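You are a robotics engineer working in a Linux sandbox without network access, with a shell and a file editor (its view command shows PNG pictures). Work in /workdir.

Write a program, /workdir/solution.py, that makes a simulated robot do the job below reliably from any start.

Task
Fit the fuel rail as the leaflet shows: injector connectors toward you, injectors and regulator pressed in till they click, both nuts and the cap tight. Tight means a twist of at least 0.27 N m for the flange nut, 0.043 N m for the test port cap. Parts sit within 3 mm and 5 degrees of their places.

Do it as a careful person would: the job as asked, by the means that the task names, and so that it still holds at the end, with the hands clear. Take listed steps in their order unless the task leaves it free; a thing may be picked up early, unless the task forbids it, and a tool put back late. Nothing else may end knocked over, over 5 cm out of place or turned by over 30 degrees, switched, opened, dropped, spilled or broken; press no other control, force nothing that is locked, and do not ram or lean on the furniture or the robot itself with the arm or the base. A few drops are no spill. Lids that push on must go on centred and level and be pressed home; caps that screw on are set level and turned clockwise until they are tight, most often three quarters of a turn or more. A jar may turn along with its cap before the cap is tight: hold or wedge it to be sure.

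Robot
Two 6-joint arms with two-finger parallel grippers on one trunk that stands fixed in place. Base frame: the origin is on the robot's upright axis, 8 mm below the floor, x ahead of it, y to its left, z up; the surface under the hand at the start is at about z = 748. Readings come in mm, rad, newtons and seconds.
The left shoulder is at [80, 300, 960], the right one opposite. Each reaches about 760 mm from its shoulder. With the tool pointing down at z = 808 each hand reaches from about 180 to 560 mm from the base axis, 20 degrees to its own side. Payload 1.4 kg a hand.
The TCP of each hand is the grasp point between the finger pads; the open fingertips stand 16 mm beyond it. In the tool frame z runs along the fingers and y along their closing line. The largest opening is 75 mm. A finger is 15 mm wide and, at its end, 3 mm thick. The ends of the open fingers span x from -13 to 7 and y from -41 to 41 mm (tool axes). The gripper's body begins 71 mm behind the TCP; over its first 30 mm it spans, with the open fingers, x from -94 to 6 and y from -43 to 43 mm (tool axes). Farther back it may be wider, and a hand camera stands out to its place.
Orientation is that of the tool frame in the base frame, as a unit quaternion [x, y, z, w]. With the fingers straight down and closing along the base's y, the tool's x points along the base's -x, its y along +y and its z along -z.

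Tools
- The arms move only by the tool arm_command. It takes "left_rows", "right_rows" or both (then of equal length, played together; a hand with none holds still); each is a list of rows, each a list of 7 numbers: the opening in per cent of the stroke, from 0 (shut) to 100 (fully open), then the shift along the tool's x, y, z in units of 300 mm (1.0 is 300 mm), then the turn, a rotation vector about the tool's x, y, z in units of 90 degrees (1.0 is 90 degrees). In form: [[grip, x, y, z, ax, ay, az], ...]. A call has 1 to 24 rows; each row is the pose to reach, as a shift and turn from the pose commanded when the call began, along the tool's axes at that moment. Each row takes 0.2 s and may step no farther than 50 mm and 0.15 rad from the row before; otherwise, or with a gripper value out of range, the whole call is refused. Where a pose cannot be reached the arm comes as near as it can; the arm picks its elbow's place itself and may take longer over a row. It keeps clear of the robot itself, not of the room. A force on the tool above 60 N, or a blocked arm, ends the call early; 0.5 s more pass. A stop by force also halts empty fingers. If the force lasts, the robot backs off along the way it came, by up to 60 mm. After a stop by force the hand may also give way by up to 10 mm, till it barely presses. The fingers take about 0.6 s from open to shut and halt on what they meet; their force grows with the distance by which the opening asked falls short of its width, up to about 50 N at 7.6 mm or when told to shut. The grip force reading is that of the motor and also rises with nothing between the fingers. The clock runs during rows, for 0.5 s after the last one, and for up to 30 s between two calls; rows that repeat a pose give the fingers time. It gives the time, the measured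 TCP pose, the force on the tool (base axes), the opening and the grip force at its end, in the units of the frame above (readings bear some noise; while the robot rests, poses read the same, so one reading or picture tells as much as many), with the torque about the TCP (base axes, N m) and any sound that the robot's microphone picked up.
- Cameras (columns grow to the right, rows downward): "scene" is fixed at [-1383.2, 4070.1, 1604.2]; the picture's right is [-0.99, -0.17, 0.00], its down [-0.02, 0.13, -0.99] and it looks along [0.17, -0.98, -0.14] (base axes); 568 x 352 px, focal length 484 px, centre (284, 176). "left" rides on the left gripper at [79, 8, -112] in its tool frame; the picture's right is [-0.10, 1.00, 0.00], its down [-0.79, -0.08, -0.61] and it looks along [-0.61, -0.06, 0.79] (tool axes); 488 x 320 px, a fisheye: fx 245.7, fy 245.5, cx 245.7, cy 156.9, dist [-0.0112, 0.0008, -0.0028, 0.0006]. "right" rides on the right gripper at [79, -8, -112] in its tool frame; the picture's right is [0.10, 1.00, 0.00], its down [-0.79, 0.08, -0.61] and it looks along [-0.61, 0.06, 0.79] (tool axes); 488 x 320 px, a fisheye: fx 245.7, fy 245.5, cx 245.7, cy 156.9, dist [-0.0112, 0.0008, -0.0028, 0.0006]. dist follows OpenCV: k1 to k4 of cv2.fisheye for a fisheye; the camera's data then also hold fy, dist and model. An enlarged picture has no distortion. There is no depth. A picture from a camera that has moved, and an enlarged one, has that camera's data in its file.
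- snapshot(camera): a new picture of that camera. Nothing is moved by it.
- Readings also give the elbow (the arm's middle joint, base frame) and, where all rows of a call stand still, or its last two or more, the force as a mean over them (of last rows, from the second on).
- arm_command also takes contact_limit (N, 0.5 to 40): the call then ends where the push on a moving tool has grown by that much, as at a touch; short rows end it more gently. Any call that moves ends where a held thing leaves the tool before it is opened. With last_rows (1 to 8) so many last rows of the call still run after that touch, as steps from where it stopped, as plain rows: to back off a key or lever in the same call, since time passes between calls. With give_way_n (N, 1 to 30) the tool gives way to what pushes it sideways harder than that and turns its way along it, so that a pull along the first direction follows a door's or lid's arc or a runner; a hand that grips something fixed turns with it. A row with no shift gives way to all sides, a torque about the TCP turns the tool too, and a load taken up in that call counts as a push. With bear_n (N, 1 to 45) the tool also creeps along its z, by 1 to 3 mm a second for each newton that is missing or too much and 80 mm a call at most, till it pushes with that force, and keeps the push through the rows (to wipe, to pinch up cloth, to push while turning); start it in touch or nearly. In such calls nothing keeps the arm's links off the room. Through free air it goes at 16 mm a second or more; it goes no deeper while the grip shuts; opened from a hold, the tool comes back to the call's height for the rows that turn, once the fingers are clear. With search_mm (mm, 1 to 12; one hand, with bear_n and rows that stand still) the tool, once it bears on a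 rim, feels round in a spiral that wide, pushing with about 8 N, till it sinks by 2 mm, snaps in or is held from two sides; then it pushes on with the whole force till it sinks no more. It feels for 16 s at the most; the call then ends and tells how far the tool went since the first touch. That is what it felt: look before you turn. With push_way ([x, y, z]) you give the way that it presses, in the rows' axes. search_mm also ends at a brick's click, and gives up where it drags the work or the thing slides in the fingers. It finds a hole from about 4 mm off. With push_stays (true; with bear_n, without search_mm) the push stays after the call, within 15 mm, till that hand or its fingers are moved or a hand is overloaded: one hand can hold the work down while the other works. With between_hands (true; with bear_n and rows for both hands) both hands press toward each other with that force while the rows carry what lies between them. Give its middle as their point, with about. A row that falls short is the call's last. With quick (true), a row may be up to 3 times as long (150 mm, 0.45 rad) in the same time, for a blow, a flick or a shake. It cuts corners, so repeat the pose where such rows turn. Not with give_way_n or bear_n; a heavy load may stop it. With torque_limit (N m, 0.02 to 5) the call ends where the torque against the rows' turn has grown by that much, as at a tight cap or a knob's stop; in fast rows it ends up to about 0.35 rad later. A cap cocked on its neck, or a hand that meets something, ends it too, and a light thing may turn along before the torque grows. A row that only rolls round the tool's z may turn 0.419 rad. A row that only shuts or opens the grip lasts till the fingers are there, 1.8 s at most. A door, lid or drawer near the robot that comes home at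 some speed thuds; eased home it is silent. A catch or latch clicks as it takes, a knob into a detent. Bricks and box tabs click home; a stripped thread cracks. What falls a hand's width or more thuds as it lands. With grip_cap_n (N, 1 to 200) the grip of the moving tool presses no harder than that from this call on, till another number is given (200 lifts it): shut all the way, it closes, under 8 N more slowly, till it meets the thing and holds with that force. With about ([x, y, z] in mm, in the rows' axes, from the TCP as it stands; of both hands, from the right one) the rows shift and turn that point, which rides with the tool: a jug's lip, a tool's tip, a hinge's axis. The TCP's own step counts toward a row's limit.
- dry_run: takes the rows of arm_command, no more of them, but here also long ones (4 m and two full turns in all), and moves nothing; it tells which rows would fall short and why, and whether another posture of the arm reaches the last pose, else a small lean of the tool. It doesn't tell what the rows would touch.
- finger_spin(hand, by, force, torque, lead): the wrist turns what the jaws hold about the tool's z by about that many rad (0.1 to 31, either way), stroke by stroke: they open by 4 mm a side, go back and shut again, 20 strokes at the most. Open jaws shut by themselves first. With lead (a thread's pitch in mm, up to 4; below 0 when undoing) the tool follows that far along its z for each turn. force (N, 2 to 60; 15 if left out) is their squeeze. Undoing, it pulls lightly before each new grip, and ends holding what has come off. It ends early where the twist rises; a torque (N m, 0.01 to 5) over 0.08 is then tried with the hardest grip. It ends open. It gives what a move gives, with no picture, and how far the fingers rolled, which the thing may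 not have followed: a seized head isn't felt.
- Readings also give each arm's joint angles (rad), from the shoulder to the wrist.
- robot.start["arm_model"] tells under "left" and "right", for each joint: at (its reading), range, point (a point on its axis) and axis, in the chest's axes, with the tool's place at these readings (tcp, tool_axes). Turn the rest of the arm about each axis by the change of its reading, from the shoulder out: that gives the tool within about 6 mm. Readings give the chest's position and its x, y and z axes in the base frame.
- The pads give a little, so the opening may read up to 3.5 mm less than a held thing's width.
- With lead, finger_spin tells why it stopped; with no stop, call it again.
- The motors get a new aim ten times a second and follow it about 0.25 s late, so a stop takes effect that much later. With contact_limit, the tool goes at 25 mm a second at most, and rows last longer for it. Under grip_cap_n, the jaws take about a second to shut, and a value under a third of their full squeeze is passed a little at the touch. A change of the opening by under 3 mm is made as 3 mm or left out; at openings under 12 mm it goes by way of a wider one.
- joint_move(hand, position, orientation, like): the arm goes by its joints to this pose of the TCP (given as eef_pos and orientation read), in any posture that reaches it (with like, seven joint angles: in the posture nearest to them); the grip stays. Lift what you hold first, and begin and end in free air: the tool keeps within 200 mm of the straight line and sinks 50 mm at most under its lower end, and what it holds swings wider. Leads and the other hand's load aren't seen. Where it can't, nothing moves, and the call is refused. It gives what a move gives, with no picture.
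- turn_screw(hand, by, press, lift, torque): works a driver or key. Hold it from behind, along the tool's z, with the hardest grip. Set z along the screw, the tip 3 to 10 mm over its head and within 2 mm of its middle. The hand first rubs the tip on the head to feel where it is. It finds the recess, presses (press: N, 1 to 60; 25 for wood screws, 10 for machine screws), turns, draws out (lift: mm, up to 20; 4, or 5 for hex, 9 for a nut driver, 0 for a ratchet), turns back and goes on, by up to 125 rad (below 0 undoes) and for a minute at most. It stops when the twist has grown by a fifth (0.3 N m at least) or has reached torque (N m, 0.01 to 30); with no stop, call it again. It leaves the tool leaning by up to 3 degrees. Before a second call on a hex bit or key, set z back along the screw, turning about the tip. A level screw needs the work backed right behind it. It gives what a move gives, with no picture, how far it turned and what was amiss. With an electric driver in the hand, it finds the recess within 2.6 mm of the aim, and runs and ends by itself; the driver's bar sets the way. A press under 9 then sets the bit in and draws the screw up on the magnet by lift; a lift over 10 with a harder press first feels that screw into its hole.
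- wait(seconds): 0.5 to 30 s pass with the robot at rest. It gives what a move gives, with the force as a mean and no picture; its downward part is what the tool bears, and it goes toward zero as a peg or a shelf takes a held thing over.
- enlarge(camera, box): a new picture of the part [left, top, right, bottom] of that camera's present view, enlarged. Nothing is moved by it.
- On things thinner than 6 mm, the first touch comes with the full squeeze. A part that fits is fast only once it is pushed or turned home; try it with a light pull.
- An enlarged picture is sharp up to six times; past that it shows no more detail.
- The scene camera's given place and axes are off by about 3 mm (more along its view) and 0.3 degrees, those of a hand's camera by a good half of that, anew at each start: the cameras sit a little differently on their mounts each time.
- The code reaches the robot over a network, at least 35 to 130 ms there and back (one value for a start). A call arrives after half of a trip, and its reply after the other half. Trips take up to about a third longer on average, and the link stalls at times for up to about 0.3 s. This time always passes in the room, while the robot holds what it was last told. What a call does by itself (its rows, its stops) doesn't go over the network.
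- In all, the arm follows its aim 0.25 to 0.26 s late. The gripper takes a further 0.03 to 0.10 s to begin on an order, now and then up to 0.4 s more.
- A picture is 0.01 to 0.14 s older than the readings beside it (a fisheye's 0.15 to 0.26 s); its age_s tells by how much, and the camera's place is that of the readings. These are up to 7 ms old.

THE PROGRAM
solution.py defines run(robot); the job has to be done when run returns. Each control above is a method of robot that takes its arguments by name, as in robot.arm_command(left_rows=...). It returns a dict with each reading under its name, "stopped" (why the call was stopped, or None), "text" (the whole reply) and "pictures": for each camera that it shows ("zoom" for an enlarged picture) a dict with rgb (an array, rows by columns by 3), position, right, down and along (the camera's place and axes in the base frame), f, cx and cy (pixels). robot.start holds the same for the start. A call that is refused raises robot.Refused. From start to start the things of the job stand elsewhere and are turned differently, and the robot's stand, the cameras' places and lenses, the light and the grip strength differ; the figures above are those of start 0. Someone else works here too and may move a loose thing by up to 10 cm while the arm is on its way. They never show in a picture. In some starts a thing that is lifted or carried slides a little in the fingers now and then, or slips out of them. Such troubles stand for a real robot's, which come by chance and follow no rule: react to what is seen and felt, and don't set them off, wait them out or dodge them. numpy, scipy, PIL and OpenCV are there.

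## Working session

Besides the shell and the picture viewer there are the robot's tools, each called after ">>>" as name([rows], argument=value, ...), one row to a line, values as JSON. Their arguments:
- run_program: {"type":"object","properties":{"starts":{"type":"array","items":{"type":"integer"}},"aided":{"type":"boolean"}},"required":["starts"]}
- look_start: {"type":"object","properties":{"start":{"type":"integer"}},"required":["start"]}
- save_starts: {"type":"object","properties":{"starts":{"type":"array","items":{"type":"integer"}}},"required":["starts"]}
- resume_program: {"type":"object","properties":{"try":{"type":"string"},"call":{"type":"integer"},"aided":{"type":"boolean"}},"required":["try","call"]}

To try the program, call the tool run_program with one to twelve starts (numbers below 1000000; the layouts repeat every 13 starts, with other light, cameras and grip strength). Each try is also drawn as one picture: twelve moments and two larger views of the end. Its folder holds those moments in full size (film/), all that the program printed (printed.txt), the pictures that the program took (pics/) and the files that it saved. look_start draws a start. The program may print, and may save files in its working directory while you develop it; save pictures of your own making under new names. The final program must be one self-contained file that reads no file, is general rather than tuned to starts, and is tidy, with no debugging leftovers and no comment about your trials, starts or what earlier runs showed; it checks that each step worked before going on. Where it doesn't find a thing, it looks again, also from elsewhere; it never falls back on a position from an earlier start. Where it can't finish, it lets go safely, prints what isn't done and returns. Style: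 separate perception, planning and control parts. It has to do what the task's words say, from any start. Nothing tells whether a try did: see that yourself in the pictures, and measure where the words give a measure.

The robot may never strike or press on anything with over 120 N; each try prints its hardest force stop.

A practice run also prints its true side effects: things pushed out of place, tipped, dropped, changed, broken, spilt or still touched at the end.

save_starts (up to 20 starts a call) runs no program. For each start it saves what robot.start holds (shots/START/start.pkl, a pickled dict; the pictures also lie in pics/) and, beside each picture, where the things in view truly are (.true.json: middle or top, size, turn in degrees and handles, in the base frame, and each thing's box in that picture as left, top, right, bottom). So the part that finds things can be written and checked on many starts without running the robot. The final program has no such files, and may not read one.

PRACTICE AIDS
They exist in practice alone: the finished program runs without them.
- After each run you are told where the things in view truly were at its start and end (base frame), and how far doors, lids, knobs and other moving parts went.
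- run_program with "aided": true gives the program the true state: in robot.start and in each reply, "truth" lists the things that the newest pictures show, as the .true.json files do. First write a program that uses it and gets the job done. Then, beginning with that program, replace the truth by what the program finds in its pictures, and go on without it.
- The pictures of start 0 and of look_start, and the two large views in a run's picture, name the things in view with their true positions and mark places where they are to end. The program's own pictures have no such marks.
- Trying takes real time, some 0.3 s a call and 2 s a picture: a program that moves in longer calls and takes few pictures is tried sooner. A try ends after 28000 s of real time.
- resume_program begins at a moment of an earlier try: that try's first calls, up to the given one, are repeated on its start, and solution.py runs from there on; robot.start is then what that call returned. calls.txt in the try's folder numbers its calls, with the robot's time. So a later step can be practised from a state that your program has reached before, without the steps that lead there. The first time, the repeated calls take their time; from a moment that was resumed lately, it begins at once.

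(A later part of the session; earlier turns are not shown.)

```bash
cd /workdir && wc -l src/*.py dev/*.py
```

```text
   223 src/a_geometry.py
   217 src/b_shape.py
   290 src/c_things.py
   288 src/d_vision.py
   130 src/e_calibration.py
   242 src/f_search.py
   167 src/g_planning.py
   255 src/h_grasping.py
   153 src/i_control.py
   199 src/j_survey.py
    19 dev/an1.py
    48 dev/arm1.py
    36 dev/arm2.py
    42 dev/base0.py
    15 dev/build.py
    24 dev/cal1.py
    51 dev/cal2.py
     5 dev/cal3.py
    15 dev/cal4.py
    14 dev/cmp.py
    21 dev/collect1.py
    29 dev/collect2.py
    56 dev/dimfit.py
    16 dev/dl.py
    35 dev/exp1.py
    36 dev/exp2.py
    21 dev/fake.py
    23 dev/feas.py
    20 dev/feas2.py
    27 dev/feas3.py
    11 dev/fit1.py
    16 dev/fit2.py
    10 dev/fit3.py
    21 dev/fit4.py
    36 dev/fitf.py
    22 dev/fitp.py
    10 dev/fitp2.py
    27 dev/fitp3.py
    11 dev/fitq.py
    12 dev/flex0.py
    51 dev/flex1.py
    12 dev/hy1.py
    11 dev/hy2.py
    16 dev/hy3.py
    32 dev/kin.py
    26 dev/kin0.py
    18 dev/lag.py
    26 dev/models0.py
    22 dev/models1.py
    70 dev/models2.py
    22 dev/mont.py
     6 dev/mounts.py
    31 dev/ortho.py
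    14 dev/plot.py
    19 dev/survey1.py
    14 dev/sv.py
    16 dev/t.py
    17 dev/ti.py
    12 dev/tr.py
    15 dev/ts.py
    71 dev/vt.py
    73 dev/wrap.py
     8 dev/x1.py
    24 dev/x2.py
    15 dev/x3.py
  3534 total
```

```bash
cd /workdir && cat src/a_geometry.py src/b_shape.py src/c_things.py
```

```text
"""Fits a fuel rail to its manifold with two arms and their hand cameras.

The file has five parts: geometry, shapes of the things, perception, planning
and control, and the job itself.  Lengths are in mm, angles in rad unless named
otherwise, and a pose is a 4 x 4 matrix.
"""
import re
from functools import cached_property, lru_cache

import cv2
import numpy as np
from scipy import fft
from scipy.optimize import least_squares
from scipy.spatial import ConvexHull
from scipy.spatial.transform import Rotation

# =============================================================================
# Geometry
# =============================================================================

X, Y, Z = np.eye(3)
DEG = np.pi / 180


def unit(v):
    v = np.asarray(v, float)
    return v / np.maximum(np.linalg.norm(v, axis=-1, keepdims=True), 1e-12)


def length(v):
    return np.linalg.norm(v, axis=-1)


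def dot(a, b):
    return np.sum(a * b, axis=-1)


def wrap(angle):
    return (angle + np.pi) % (2 * np.pi) - np.pi


def angle_between(a, b):
    return np.arccos(np.clip(dot(unit(a), unit(b)), -1, 1))


def heading(v):
    return np.arctan2(v[..., 1], v[..., 0])


def rot(axis, angle):
    """Rotation matrices about the x (0), y (1) or z (2) axis."""
    angle = np.asarray(angle, float)
    matrix = np.zeros(angle.shape + (3, 3))
    i, j = (axis + 1) % 3, (axis + 2) % 3
    matrix[..., axis, axis] = 1
    matrix[..., i, i] = matrix[..., j, j] = np.cos(angle)
    matrix[..., j, i] = np.sin(angle)
    matrix[..., i, j] = -np.sin(angle)
    return matrix


def rotation(vector):
    return Rotation.from_rotvec(vector).as_matrix()


def rotation_vector(matrix):
    return Rotation.from_matrix(matrix).as_rotvec()


def swing(a, b):
    """The shortest rotation that takes direction a to direction b."""
    axis = np.cross(a, b)
    if length(axis) < 1e-9:
        axis = square_to(a)
    return rotation(unit(axis) * angle_between(a, b))


def square_to(v):
    return unit(np.cross(v, X if abs(unit(v)[0]) < 0.8 else Y))


def transposed(matrix):
    return np.swapaxes(matrix, -1, -2)


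def turned(matrix, v):
    return np.einsum('...ij,...j->...i', matrix, v)


def pose(position=(0, 0, 0), axes=np.eye(3)):
    position, axes = np.asarray(position, float), np.asarray(axes, float)
    result = np.zeros(np.broadcast_shapes(position.shape[:-1], axes.shape[:-2]) + (4, 4))
    result[..., :3, :3] = axes
    result[..., :3, 3] = position
    result[..., 3, 3] = 1
    return result


def place_of(frame):
    return frame[..., :3, 3]


def axes_of(frame):
    return frame[..., :3, :3]


def axis_of(frame, index=2):
    return frame[..., :3, index]


def inverse(frame):
    back = transposed(axes_of(frame))
    return pose(-turned(back, place_of(frame)), back)


def carry(frame, points):
    """Points given in a frame, in that frame's parent."""
    return np.asarray(points, float) @ transposed(axes_of(frame)) + place_of(frame)


def placed(frames, points):
    """Points, or balls with their radii, given in a frame, for each of some poses of that frame."""
    centres = points[..., :3] @ transposed(axes_of(frames)) + place_of(frames)[..., None, :]
    radii = np.broadcast_to(points[..., 3:], centres.shape[:-1] + (points.shape[-1] - 3,))
    return np.concatenate([centres, radii], axis=-1)


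def shifted(frame, shift):
    return pose(place_of(frame) + shift, axes_of(frame))


def nudged(frame, step):
    """The frame moved by step[:3] and turned about its own origin by step[3:]."""
    return pose(place_of(frame) + step[..., :3], rotation(step[..., 3:]) @ axes_of(frame))


def difference(goal, frame):
    """The step for which nudged(frame, step) is the goal."""
    turn = rotation_vector(axes_of(goal) @ transposed(axes_of(frame)))
    return np.concatenate([place_of(goal) - place_of(frame), turn], axis=-1)


def turned_about(frame, point, matrix):
    return pose(point + turned(matrix, place_of(frame) - point), matrix @ axes_of(frame))


def lever(arm):
    """Turns a step of a frame into the step of a point that rides at arm from it."""
    matrix = np.eye(6)
    matrix[:3, 3:] = np.cross(np.eye(3), arm).T
    return matrix


def spread(shift, turn_deg, axes=np.eye(3)):
    """Covariance of a step, from standard deviations along and about the given axes."""
    sigma = np.r_[np.broadcast_to(shift, 3), np.broadcast_to(turn_deg, 3) * DEG]
    frame = np.kron(np.eye(2), axes)
    return frame @ np.diag(sigma ** 2) @ frame.T


def spread_at(covariance, arm):
    """The covariance of a step of a frame, as that of a frame that rides at arm from it."""
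    return lever(arm) @ covariance @ lever(arm).T


class Kinematics:
    """Closed-form kinematics of one arm; both arms use the same signs of the angles."""

    OFFSET, UPPER, WRIST = 20.0, 264.0, 74.0
    FORE = np.array([245.0, 0.0, 60.0])
    TOOL = np.array([44.0, 0.0, 166.3])
    TOOL_AXES = np.array([[0, 0, 1.0], [0, 1, 0], [-1, 0, 0]])
    LIMITS = np.array([[-2.58, 2.58], [-1.536, 2.059], [-1.536, 1.484],
                       [-1.536, 1.536], [-1.536, 1.536], [-2.059, 2.059]])

    def __init__(self, side):
        self.sign = 1 if side == 'left' else -1
        self.base = np.array([60.0, 300.0 * self.sign, 960.0])

    def chain(self, q):
        """Tool pose, a point on each joint's axis, and each joint's axis."""
        q = np.asarray(q, float)
        column = rot(2, q[..., 0])
        upper = column @ rot(1, q[..., 1])
        fore = upper @ rot(1, q[..., 2])
        wrist = fore @ rot(1, q[..., 3])
        hand = wrist @ rot(2, q[..., 4])
        tool = hand @ rot(0, q[..., 5]) @ self.TOOL_AXES
        shoulder = self.base + self.OFFSET * column[..., 0]
        elbow = shoulder + self.UPPER * upper[..., 2]
        knuckle = elbow + fore @ self.FORE
        centre = knuckle + self.WRIST * wrist[..., 0]
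        points = [np.broadcast_to(self.base, elbow.shape), shoulder, elbow, knuckle, centre, centre]
        axes = [column[..., 2]] + [column[..., 1]] * 3 + [wrist[..., 2], hand[..., 0]]
        return pose(centre + tool @ self.TOOL, tool), np.stack(points, -2), np.stack(axes, -2)

    def forward(self, q):
        return self.chain(q)[0]

    def jacobian(self, q):
        tool, points, axes = self.chain(q)
        linear = np.cross(axes, place_of(tool)[..., None, :] - points)
        return transposed(np.concatenate([linear, axes], axis=-1))

    def solve(self, tool):
        """Joint angles for tool poses, and how far they keep from the limits (< 0: no reach)."""
        centre = place_of(tool) - axes_of(tool) @ self.TOOL - self.base
        yaw = heading(centre)
        local = rot(2, -yaw) @ axes_of(tool) @ self.TOOL_AXES.T
        lean = np.arcsin(np.clip(local[..., 1, 0], -1, 1))
        pitch = np.arctan2(-local[..., 2, 0], local[..., 0, 0])
        pitch = np.where(pitch < -1.5, pitch + 2 * np.pi, pitch)
        roll = np.arctan2(-local[..., 1, 2], local[..., 1, 1])
        out = length(centre[..., :2]) - self.OFFSET - self.WRIST * np.cos(pitch)
        up = centre[..., 2] + self.WRIST * np.sin(pitch)
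        fore = length(self.FORE)
        cosine = (out ** 2 + up ** 2 - self.UPPER ** 2 - fore ** 2) / (2 * self.UPPER * fore)
        bend = np.arccos(np.clip(cosine, -1, 1))
        shoulder = np.arctan2(out, up) - np.arctan2(fore * np.sin(bend), self.UPPER + fore * np.cos(bend))
        elbow = bend - np.arctan2(self.FORE[0], self.FORE[2])
        q = np.stack([yaw, shoulder, elbow, pitch - shoulder - elbow, lean, roll], axis=-1)
        margin = np.minimum(q - self.LIMITS[:, 0], self.LIMITS[:, 1] - q).min(axis=-1)
        return q, np.minimum(margin, np.where(cosine < 1, bend - 0.3, 0.7 - cosine))


# =============================================================================
# Shapes
# =============================================================================

class Shape:
    """A rigid thing's surfaces (to hide things), edges (to be seen) and bulk (to be avoided)."""

    def __init__(self):
        self.cones = np.zeros((0, 10))    # origin, axis, r0, z0, r1, z1
        self.hulls = []                   # planes of convex bodies
        self.edges = np.zeros((0, 11))    # point, tangent or axis, radius, slope, side, spacing, group
        self.rods = np.zeros((0, 8))      # middle, axis, radius, half length
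        self.boxes = np.zeros((0, 15))    # middle, half sizes, axes
        self.groups = 0

    @staticmethod
    def _stations(span):
        count = max(2, int(span / 0.7))
        return (np.arange(count) + 0.5) / count

    def _mark(self, points, directions, span, radius=0.0, slope=0.0, side=0.0):
        rows = np.zeros((len(points), 11))
        rows[:, :3], rows[:, 3:6], rows[:, 6] = points, directions, radius
        rows[:, 7:] = slope, side, span / len(points), self.groups
        self.edges = np.vstack([self.edges, rows])
        self.groups += 1

    def line(self, a, b):
        a, b = np.array(a, float), np.array(b, float)
        span = length(b - a)
        self._mark(a + self._stations(span)[:, None] * (b - a), unit(b - a), span)

    def loop(self, corners):
        for a, b in zip(corners, np.roll(corners, -1, axis=0)):
            self.line(a, b)

    def circle(self, centre, axis, radius):
        u = square_to(axis)
        v = np.cross(axis, u)
        angle = 2 * np.pi * self._stations(2 * np.pi * radius)[:, None]
        self._mark(centre + radius * (np.cos(angle) * u + np.sin(angle) * v),
                   np.cos(angle) * v - np.sin(angle) * u, 2 * np.pi * radius)

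    def lathe(self, origin, axis, profile):
        """A turned body.  Profile rows are (radius, height, flags): 'o' shows the circle
        there, '|' the outline from there to the next row."""
        origin = np.array(origin, float)
        for (r0, z0, flags), following in zip(profile, profile[1:] + [None]):
            if 'o' in flags:
                self.circle(origin + z0 * axis, axis, r0)
            if following is None:
                break
            r1, z1 = following[:2]
            z1 = z1 if abs(z1 - z0) > 1e-3 else z0 + 1e-3
            self.cones = np.vstack([self.cones, [*origin, *axis, r0, z0, r1, z1]])
            if '|' in flags:
                span = np.hypot(r1 - r0, z1 - z0)
                part = self._stations(span)
                for side in (-1, 1):
                    self._mark(origin + (z0 + part[:, None] * (z1 - z0)) * axis, axis, span,
                               r0 + part * (r1 - r0), (r1 - r0) / (z1 - z0), side)

    def hull(self, corners):
        self.hulls.append(np.unique(np.round(ConvexHull(corners).equations, 6), axis=0))

    def block(self, low, high):
        """A box that hides things and is to be avoided."""
        self.hull([(x, y, z) for x in (low[0], high[0]) for y in (low[1], high[1]) for z in (low[2], high[2])])
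        self.box(low, high)

    def box(self, low, high, frame=np.eye(4)):
        low, high = np.array(low, float), np.array(high, float)
        row = [*carry(frame, (low + high) / 2), *np.abs(high - low) / 2, *axes_of(frame).ravel()]
        self.boxes = np.vstack([self.boxes, row])

    def rod(self, origin, axis, radius, z0, z1):
        middle = np.array(origin, float) + axis * (z0 + z1) / 2
        self.rods = np.vstack([self.rods, [*middle, *axis, radius, abs(z1 - z0) / 2]])

    def edge_points(self, eye):
        """Edge samples as seen from eye: points, tangents, points to test for sight, validity."""
        points, tangents = self.edges[:, :3].copy(), self.edges[:, 3:6].copy()
        probes, valid = points.copy(), np.ones(len(points), bool)
        rows = np.flatnonzero(self.edges[:, 8])
        centre, axis = points[rows], tangents[rows]
        radius, slope, side = self.edges[rows, 6:9].T
        height = dot(eye - centre, axis)
        across = eye - centre - height[:, None] * axis
        cosine = (radius + slope * height) / np.maximum(length(across), 1e-6)
        valid[rows] = np.abs(cosine) < 0.95
        sine = side * np.sqrt(np.maximum(1 - cosine ** 2, 0))
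        radial = cosine[:, None] * unit(across) + sine[:, None] * np.cross(axis, unit(across))
        points[rows] = centre + radius[:, None] * radial
        probes[rows] = points[rows] + 0.1 * radial
        tangents[rows] = unit(axis + slope[:, None] * radial)
        return points, tangents, probes, valid

    def first_hit(self, eye, rays):
        """Distance along each ray from eye to the nearest surface."""
        nearest = np.full(len(rays), np.inf)
        if len(self.cones):
            origin, axis = self.cones[:, :3], self.cones[:, 3:6]
            r0, z0, r1, z1 = self.cones[:, 6:].T
            middle = origin + axis * (z0 + z1)[:, None] / 2 - eye
            bound = np.maximum(r0, r1) ** 2 + (z1 - z0) ** 2 / 4
            ray, cone = np.nonzero(dot(middle, middle) - (rays @ middle.T) ** 2 < bound)
            start = (eye - origin)[cone]
            height, climb = dot(start, axis[cone]), dot(rays[ray], axis[cone])
            slope = ((r1 - r0) / (z1 - z0))[cone]
            radius = r0[cone] + slope * (height - z0[cone])
            a = 1 - climb ** 2 * (1 + slope ** 2)
            b = dot(start, rays[ray]) - climb * (height + slope * radius)
            c = dot(start, start) - height ** 2 - radius ** 2
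            root = b * b - a * c
            a = np.where(np.abs(a) < 1e-12, 1e-12, a)
            for sign in (-1, 1):
                t = (-b + sign * np.sqrt(np.abs(root))) / a
                z = height + t * climb
                hit = (root > 0) & (t > 0) & ((z - z0[cone]) * (z - z1[cone]) <= 0)
                np.minimum.at(nearest, ray[hit], t[hit])
        for planes in self.hulls:
            rate = rays @ planes[:, :3].T
            t = -(planes[:, :3] @ eye + planes[:, 3]) / np.where(np.abs(rate) < 1e-9, 1e-9, rate)
            enter = np.where(rate < -1e-9, t, 0).max(axis=1)
            leave = np.where(rate < -1e-9, np.inf, t).min(axis=1)
            nearest = np.where((enter < leave) & (enter > 0), np.minimum(nearest, enter), nearest)
        return nearest

    @cached_property
    def bounds(self):
        """Low and high corner of each box and rod of the bulk."""
        extents = [np.abs(box[6:].reshape(3, 3)) @ box[3:6] for box in self.boxes]
        extents += [rod[7] * np.abs(rod[3:6]) + rod[6] * np.sqrt(1 - rod[3:6] ** 2) for rod in self.rods]
        middles = np.vstack([self.boxes[:, :3], self.rods[:, :3]])
        return middles - extents, middles + extents

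    @cached_property
    def middle(self):
        return (self.bounds[0].min(axis=0) + self.bounds[1].max(axis=0)) / 2

    @cached_property
    def size(self):
        return self.bounds[1].max(axis=0) - self.bounds[0].min(axis=0)

    @cached_property
    def balls(self):
        """Rows of centre and radius that stand for the bulk while it is carried."""
        rows = []
        for low, high in zip(*self.bounds):
            radius = max(np.min(high - low) / 2, 3.0)
            steps = [np.linspace(a + radius, b - radius, int(np.ceil((b - a) / (1.6 * radius))))
< truncated lines 377-398 >
...ng) - rod[7]
            outside = np.sqrt(np.maximum(out, 0) ** 2 + np.maximum(end, 0) ** 2)
            gaps = np.minimum(gaps, outside + np.minimum(np.maximum(out, end), 0))
        nearest[rows] = gaps
        return nearest


class Thing:
    """A shape at a pose, with the job's common size factor."""

    def __init__(self, kind, shape, frame, scale=1.0):
        self.kind, self.shape, self.frame, self.scale = kind, shape, frame, scale

    def at(self, frame):
        return Thing(self.kind, self.shape, frame, self.scale)

    @property
    def place(self):
        return place_of(self.frame)

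    @property
    def middle(self):
        return self.point(self.shape.middle)

    @property
    def size(self):
        return self.shape.size * self.scale

    def point(self, local):
        return carry(self.frame, np.asarray(local, float) * self.scale)

    def local(self, points):
        return carry(inverse(self.frame), points) / self.scale

    def first_hit(self, eye, rays):
        return self.shape.first_hit(self.local(eye), rays @ axes_of(self.frame)) * self.scale

    def balls(self):
        balls = self.shape.balls * self.scale
        return np.column_stack([carry(self.frame, balls[:, :3]), balls[:, 3]])

    def distance(self, points, horizon=60.0):
        return self.shape.distance(self.local(points), horizon / self.scale) * self.scale
# The things at size factor 1.  Each stands on its origin with z up; x points away from the robot
# and y to its left when the thing is fitted.

ORIGIN = np.zeros(3)
PITCH = 91.0
BOSS_Y = PITCH * np.array([1.5, 0.5, -0.5, -1.5])
BOSS_TOP, SEAL_FLOOR = 71.1, 66.1
STUD_X, STUD_Y, POST_TOP, STUD_TOP = 45.2, (PITCH, -PITCH), 110.9, 154.5
PLATE = ((-65.6, -202.2, 0), (130.7, 202.2, 6))
SEAL_HEIGHT, SPACER_HEIGHT, NUT_HEIGHT, CAP_HEIGHT = 10.9, 27.2, 9.0, 17.0
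NOZZLE, INJECTOR_HEIGHT, SPIGOT = 19.3, 78.9, 11.9
BAR_SIDE, BAR_LOW, BAR_TOP, TAB_LOW, TAB_TOP = 10.75, 14.9, 34.2, 16.0, 19.2
PORT_Y, PORT_FOOT, PORT_TOP = 160.6, 39.7, 48.7
SOCKET_Y, SOCKET_TOP = -160.9, 47.0
BLOCK_PITCH, BLOCK_HALF = 64.2, (133.7, 69.5)
SEAL_BLOCK_TOP, PARTS_BLOCK_TOP, STAND_TOP = 28.6, 21.3, 36.5
SEAL_SPOTS = [(BLOCK_PITCH * k, 37.3, SEAL_BLOCK_TOP) for k in (-1.5, -0.5, 0.5, 1.5)]
INJECTOR_HOLES = [(BLOCK_PITCH * k, -26.8, SEAL_BLOCK_TOP) for k in (-1.5, -0.5, 0.5, 1.5)]
SPACER_SPOTS = [(BLOCK_PITCH * k, 34.5, PARTS_BLOCK_TOP) for k in (-1.5, -0.5)]
NUT_SPOTS = [(BLOCK_PITCH * k, -34.5, PARTS_BLOCK_TOP) for k in (-1.5, -0.5)]
CAP_SPOT, REGULATOR_HOLE = (37.0, -35.0, PARTS_BLOCK_TOP), (36.1, 30.6, PARTS_BLOCK_TOP)


def rectangle(low, high, z):
    return np.array([(low[0], low[1], z), (high[0], low[1], z), (high[0], high[1], z), (low[0], high[1], z)])


def manifold_shape():
    shape = Shape()
    shape.block(*PLATE)
    for z in (0, 6):
        shape.loop(rectangle(*PLATE, z))
    for near, far in ((-38.7, -25.9), (93.1, 106.2)):
        shape.hull([(x, side * y, z) for x in (near, far) for side in (-1, 1)
                    for y, z in ((175.8, 6), (175.8, 49.7), (171.8, 57.7))])
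        shape.box((near, -175.8, 0), (far, 175.8, 57.7))
        for x in (near, far):
            for z in (6, 57.7):
                shape.line((x, -166, z), (x, 166, z))
            for y in (-175.8, 175.8):
                shape.line((x, y, 16), (x, y, 47.7))
    for y in BOSS_Y:
        shape.lathe((0, y, 0), Z, [(17.5, 30, ''), (17.5, 46, '|'), (17.5, 67.5, 'o|'), (17.5, BOSS_TOP, 'o'),
                                   (13.6, BOSS_TOP, 'o'), (13, 69.1, 'o'), (13, SEAL_FLOOR, 'o'),
                                   (7, SEAL_FLOOR, 'o'), (7, 52, '')])
        shape.lathe((0, y, 30.1), X, [(21.9, -25.9, 'o|'), (21.9, 93.1, 'o')])
        shape.circle(np.array([-38.7, y, 30.1]), X, 18.3)
        shape.rod((0, y, 0), Z, 17.5, 30, BOSS_TOP)
        shape.rod((0, y, 30.1), X, 21.9, -26, 93)
    for y in STUD_Y:
        shape.lathe((STUD_X, y, 0), Z, [(14, 6, ''), (12.3, 53, '|'), (10.2, POST_TOP, 'o'), (4.1, POST_TOP, 'o|'),
                                        (4.1, STUD_TOP - 1, ''), (3.5, STUD_TOP, 'o'), (0, STUD_TOP, '')])
        shape.block((STUD_X - 4, y - 30, 6), (STUD_X + 4, y + 30, 44))
        shape.rod((STUD_X, y, 0), Z, 13, 6, 60)
        shape.rod((STUD_X, y, 0), Z, 11, 60, POST_TOP)
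        shape.rod((STUD_X, y, 0), Z, 4.1, POST_TOP, STUD_TOP)
    for y in (-PITCH, 0, PITCH):
        shape.circle(np.array([-38.7, y, 47.6]), X, 4.1)
    for x in (-52.9, 120.7):
        for y in (-191.6, 191.6):
            shape.lathe((x, y, 0), Z, [(8.5, 6, ''), (8.5, 6.8, 'o'), (5.5, 6.8, ''), (5.5, 11, ''), (0, 11, '')])
            shape.rod((x, y, 0), Z, 6.5, 6, 11)
    return shape


def ring_shape(radius, height, bore, bevel):
    shape = Shape()
    shape.lathe(ORIGIN, Z, [(bore, 1.3, 'o'), (bore + 1.3, 0, 'o'), (radius - bevel, 0, ''), (radius, bevel, 'o|'),
                            (radius, height - bevel, 'o'), (radius - bevel, height, 'o'),
                            (bore + 1.3, height, 'o'), (bore, height - 1.3, 'o'), (bore, 1.3, '')])
    shape.rod(ORIGIN, Z, radius, 0, height)
    return shape


def cap_shape():
    shape = Shape()
    shape.lathe(ORIGIN, Z, [(0, 0, ''), (7.2, 0, 'o|'), (7.2, 10.7, 'o|'), (7.2, 15.9, 'o'), (3.5, 16.7, ''),
                            (0, CAP_HEIGHT, '')])
    shape.rod(ORIGIN, Z, 7.2, 0, CAP_HEIGHT)
    return shape


def nut_shape():
    """Its flats face along y and at every 60 degrees from there."""
    shape = Shape()
    shape.lathe(ORIGIN, Z, [(4.6, 0, ''), (9.3, 0, 'o'), (9.3, 1.6, 'o'), (7, 2.5, ''), (4.6, 2.5, '')])
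    shape.circle(NUT_HEIGHT * Z, Z, 4.6)
    corners = np.array([(8.1 * np.cos(k), 8.1 * np.sin(k), 0) for k in np.arange(6) * np.pi / 3])
    shape.hull(np.vstack([corners + 1.6 * Z, corners + NUT_HEIGHT * Z]))
    shape.loop(corners + NUT_HEIGHT * Z)
    for corner in corners:
        shape.line(corner + 2.5 * Z, corner + NUT_HEIGHT * Z)
    shape.rod(ORIGIN, Z, 9.3, 0, 1.6)
    shape.rod(ORIGIN, Z, 7, 1.6, NUT_HEIGHT)
    return shape


def regulator_shape():
    shape = Shape()
    shape.lathe(ORIGIN, Z, [(0, 0, ''), (4.5, 0, 'o|'), (6.4, 3.2, '|'), (6.4, SPIGOT, 'o'), (10.6, SPIGOT, '|'),
                            (17.2, 16.2, 'o|'), (17.2, 25.8, 'o'), (19.8, 25.8, 'o|'), (19.8, 29.1, 'o'),
                            (17.1, 29.1, 'o|'), (17.1, 39.8, '|'), (13.9, 44.2, 'o'), (2.3, 44.2, '|'),
                            (2.3, 53.1, ''), (3.1, 53.1, '|'), (2.1, 57.2, 'o'), (0, 57.2, '')])
    for radius, low, high in ((6.4, 0, SPIGOT), (13, SPIGOT, 44.2), (17.2, 16, 40.5), (19.8, 25.8, 29.1),
                              (3, 44.2, 57.2)):
        shape.rod(ORIGIN, Z, radius, low, high)
    return shape


def injector_shape():
    """Its connector points along -x."""
    shape = Shape()
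    shape.lathe(ORIGIN, Z, [(0, 0, ''), (4.2, 0, 'o|'), (6.4, 4.4, '|'), (6.4, NOZZLE, 'o'), (9.5, NOZZLE, 'o'),
                            (11.2, 20.9, 'o|'), (11.2, 36.4, 'o|'), (11.2, 54.8, '|'), (8.5, 58.9, 'o'),
                            (5.9, 58.9, 'o|'), (5.9, 69.5, 'o|'), (7.8, 71.6, '|'), (5.9, 75.4, 'o|'),
                            (4.9, INJECTOR_HEIGHT, 'o'), (0, INJECTOR_HEIGHT, '')])
    shape.block((-28.5, -8.5, 40.9), (-5, 8.5, 54.7))
    end = np.array([(-28.5, y, z) for y, z in ((-8.5, 40.9), (8.5, 40.9), (8.5, 54.7), (-8.5, 54.7))])
    shape.loop(end)
    for corner in end:
        shape.line(corner, corner + 19 * X)
    for radius, low, high in ((6.4, 0, NOZZLE), (11.2, 20, 56), (5.9, 56, INJECTOR_HEIGHT), (7.8, 70.5, 73.5)):
        shape.rod(ORIGIN, Z, radius, low, high)
    return shape


def ring_points(radius, heights, count):
    return np.array([(radius * np.cos(k), radius * np.sin(k), z) for z in heights
                     for k in np.arange(count) * 2 * np.pi / count])


INJECTOR_GREEN = np.vstack([ring_points(8.5, (39, 46, 53), 6),
                            [(x, y, z) for x in (-16, -25) for y in (-6, 6) for z in (43, 52)]])
INJECTOR_DARK, INJECTOR_RED = ring_points(8.5, (24, 31), 5), ring_points(6.5, (72.5,), 6)
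INJECTOR_CORE = np.array([(0, 0, 42), (0, 0, 52), (-12, 0, 48), (-22, 0, 48)], float)


def rail_shape():
    shape = Shape()

    def section(y, inset=0.0):
        side, low, top, bevel = BAR_SIDE - inset, BAR_LOW + inset, BAR_TOP - inset, 3.2 - inset
        return np.array([(sign * x, y, z) for sign in (-1, 1) for x, z in
                         ((side - bevel, low), (side, low + bevel), (side, top - bevel), (side - bevel, top))])

    shape.hull(np.vstack([section(-177), section(177), section(-180.3, 3), section(180.3, 3)]))
    shape.box((-BAR_SIDE, -180.3, BAR_LOW), (BAR_SIDE, 180.3, BAR_TOP))
    for a, b in zip(section(-176), section(176)):
        shape.line(a, b)
    for y in (-180.3, 180.3):
        shape.loop(np.array([(-7.6, y, 18), (-7.6, y, 31), (7.6, y, 31), (7.6, y, 18)]))
    for y in BOSS_Y:
        shape.lathe((0, y, 0), Z, [(0, 0, ''), (11.8, 0, 'o|'), (11.8, 15.5, 'o'), (7, 15.5, '')])
        shape.rod((0, y, 0), Z, 11.8, 0, 15.5)
    shape.lathe((0, SOCKET_Y, 0), Z, [(10.5, BAR_TOP, 'o|'), (10.5, SOCKET_TOP, 'o'), (8.3, SOCKET_TOP, 'o'),
                                      (7.3, SOCKET_TOP - 1, 'o'), (7.3, BAR_TOP, '')])
    shape.rod((0, SOCKET_Y, 0), Z, 10.5, BAR_TOP, SOCKET_TOP)
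    shape.lathe((0, PORT_Y, 0), Z, [(6.7, BAR_TOP, '|'), (6.7, PORT_FOOT, ''), (4.05, PORT_FOOT, 'o|'),
                                    (4.05, PORT_TOP, 'o'), (0, PORT_TOP + 0.5, '')])
    shape.rod((0, PORT_Y, 0), Z, 7, BAR_TOP, PORT_FOOT)
    shape.rod((0, PORT_Y, 0), Z, 4.05, PORT_FOOT, PORT_TOP)
    shape.lathe((0, 180.3, 24.5), Y, [(8, 0, ''), (8, 5, ''), (4.3, 5, '|'), (4.3, 17.5, ''), (5.3, 17.5, '|'),
                                      (3.6, 23.5, 'o'), (0, 23.5, '')])
    shape.rod((0, 180.3, 24.5), Y, 6, 0, 23.5)
    for y in STUD_Y:
        tip = [(STUD_X + 12.7 * np.cos(k), y + 12.7 * np.sin(k), TAB_TOP) for k in np.linspace(-80, 80, 9) * DEG]
        outline = np.array([(BAR_SIDE, y - 17.2, TAB_TOP), *tip, (BAR_SIDE, y + 17.2, TAB_TOP)])
        for a, b in zip(outline, outline[1:]):
            shape.line(a, b)
        shape.hull(np.vstack([outline, outline - (TAB_TOP - TAB_LOW) * Z]))
        shape.circle(np.array([STUD_X, y, TAB_TOP]), Z, 5.4)
        shape.box((BAR_SIDE, y - 14.5, TAB_LOW), (STUD_X + 11, y + 14.5, TAB_TOP))
    return shape


def block_shape(half, top, holes, bore=6.7):
    shape = Shape()
    low, high = (-half[0], -half[1], 0), (*half, top)
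    shape.block(low, high)
    for z in (0, top):
        shape.loop(rectangle(low, high, z))
    for corner in rectangle(low, high, 0):
        shape.line(corner, corner + top * Z)
    for hole in holes:
        shape.circle(np.array(hole), Z, bore)
    return shape


def driver_shape():
    """The nut driver in its stand."""
    shape = block_shape((53.5, 34), STAND_TOP, [(0, 0, STAND_TOP)], bore=10)
    shape.lathe(ORIGIN, Z, [(4, STAND_TOP, '|'), (4, 72, ''), (11, 72, '|'), (14.5, 77, '|'), (14.5, 143, '|'),
                            (11, 148, 'o'), (0, 148, '')])
    shape.rod(ORIGIN, Z, 19, STAND_TOP, 152)
    return shape


def leaflet_shape():
    """The leaflet on its tent-shaped stand, with the origin in the middle of its front foot."""
    shape = Shape()
    lean, slope, half = 20 * DEG, 305.0, 227.0
    ridge = slope * np.array([np.sin(lean), 0, np.cos(lean)])
    shape.hull([corner + side * half * Y for corner in (ORIGIN, ridge, 2 * ridge[0] * X) for side in (-1, 1)])
    shape.loop(np.array([half * Y, half * Y + ridge, ridge - half * Y, -half * Y]))
    shape.box((0, -half, 0), (90, half, slope), pose(axes=rot(1, lean)))
    return shape


def unknown_shape():
    """The space round the manifold in which things may stand that haven't been seen yet."""
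    shape = Shape()
    shape.box((-420, -900, 0), (500, 900, 160))
    shape.box((200, -330, 0), (500, 330, 320))
    return shape


SHAPES = {
    'manifold': manifold_shape(),
    'seal': ring_shape(11.9, SEAL_HEIGHT, 7.05, 1.1),
    'injector': injector_shape(),
    'spacer': ring_shape(9.5, SPACER_HEIGHT, 4.75, 0.5),
    'rail': rail_shape(),
    'nut': nut_shape(),
    'cap': cap_shape(),
    'regulator': regulator_shape(),
    'seal block': block_shape(BLOCK_HALF, SEAL_BLOCK_TOP, INJECTOR_HOLES),
    'parts block': block_shape(BLOCK_HALF, PARTS_BLOCK_TOP, [REGULATOR_HOLE]),
    'driver': driver_shape(),
    'leaflet': leaflet_shape(),
    'unknown': unknown_shape(),
}


def make(kind, frame, scale):
    return Thing(kind, SHAPES[kind], frame, scale)


# The hand, in the tool frame.  Finger rows: z, x of the back edge, thickness.

FINGER = np.array([(16, -4, 2.8), (-11, -32, 7.7), (-36, -58, 18.3), (-46, -76, 22.5), (-51, -92, 24.7),
                   (-64, -92, 24.7)])
FINGER_FRONT, FULL_OPENING = 6.0, 75.0


@lru_cache(maxsize=128)
def hand_shape(opening):
    """What the hand hides from its own camera, with a millimetre to spare."""
    shape = Shape()
    for side in (-1, 1):
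        for rows in (FINGER[:2], FINGER[1:]):
            shape.hull([(x, side * (opening / 2 + y), z + (z > 0)) for z, back, thickness in rows
                        for x in (back - 1, FINGER_FRONT + 1) for y in (-1, thickness + 1)])
    shape.hull([(x, y, z) for x in (-95, 8) for y in (-66, 66) for z in (-57, -250)])
    return shape


def finger_edges(opening):
    """The edges that the fingers show to their own camera."""
    shape = Shape()
    for side in (-1, 1):
        for ends in (((6, 2.77, 16), (5.8, 7.71, -11.05)), ((5.8, 7.71, -11.05), (5.5, 24.68, -51.11)),
                     ((-3.5, -0.49, 16), (-35, 1.32, -14)), ((5, 0.1, 16), (-2.5, 0.1, 16))):
            shape.line(*[(x, side * (opening / 2 + y), z) for x, y, z in ends])
    return shape


def finger_balls():
    """Rows of centre and radius for the finger on the +y side of a shut hand."""
    rows = []
    for z in (14.5, 11.5, 8, 4, -1, -7, -14, -22, -31, -42, -55):
        back, thickness = (np.interp(-z, -FINGER[:, 0], FINGER[:, k]) for k in (1, 2))
        radius = thickness / 2
        first, last = FINGER_FRONT - radius, back + radius
        for x in np.linspace(first, last, int(np.ceil((first - last) / max(5, 1.7 * radius))) + 1):
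            rows.append((x, radius, z, radius * (1 if z > -10 else 1.15)))
    return np.array(rows)


FINGER_BALLS = finger_balls()
BODY_BALLS = np.array([(x, y, -82, 25) for x in (-74, -44, -14) for y in (-23, 23)]
                      + [(-44, 0, z, 38) for z in (-118, -148, -178)]
                      + [(-80, 0, -105, 24), (8, 0, -127, 15), (32, 0, -127, 15), (56, 0, -127, 15),
                         (86, 0, -121, 24)])


def hand_balls(opening):
    """The bulk of the hand for one opening or an array of them."""
    half = np.asarray(opening, float)[..., None, None] / 2 * [0, 1, 0, 0]
    finger = FINGER_BALLS + half
    return np.concatenate([finger, finger * [1, -1, 1, 1], BODY_BALLS + 0 * half], axis=-2)
```

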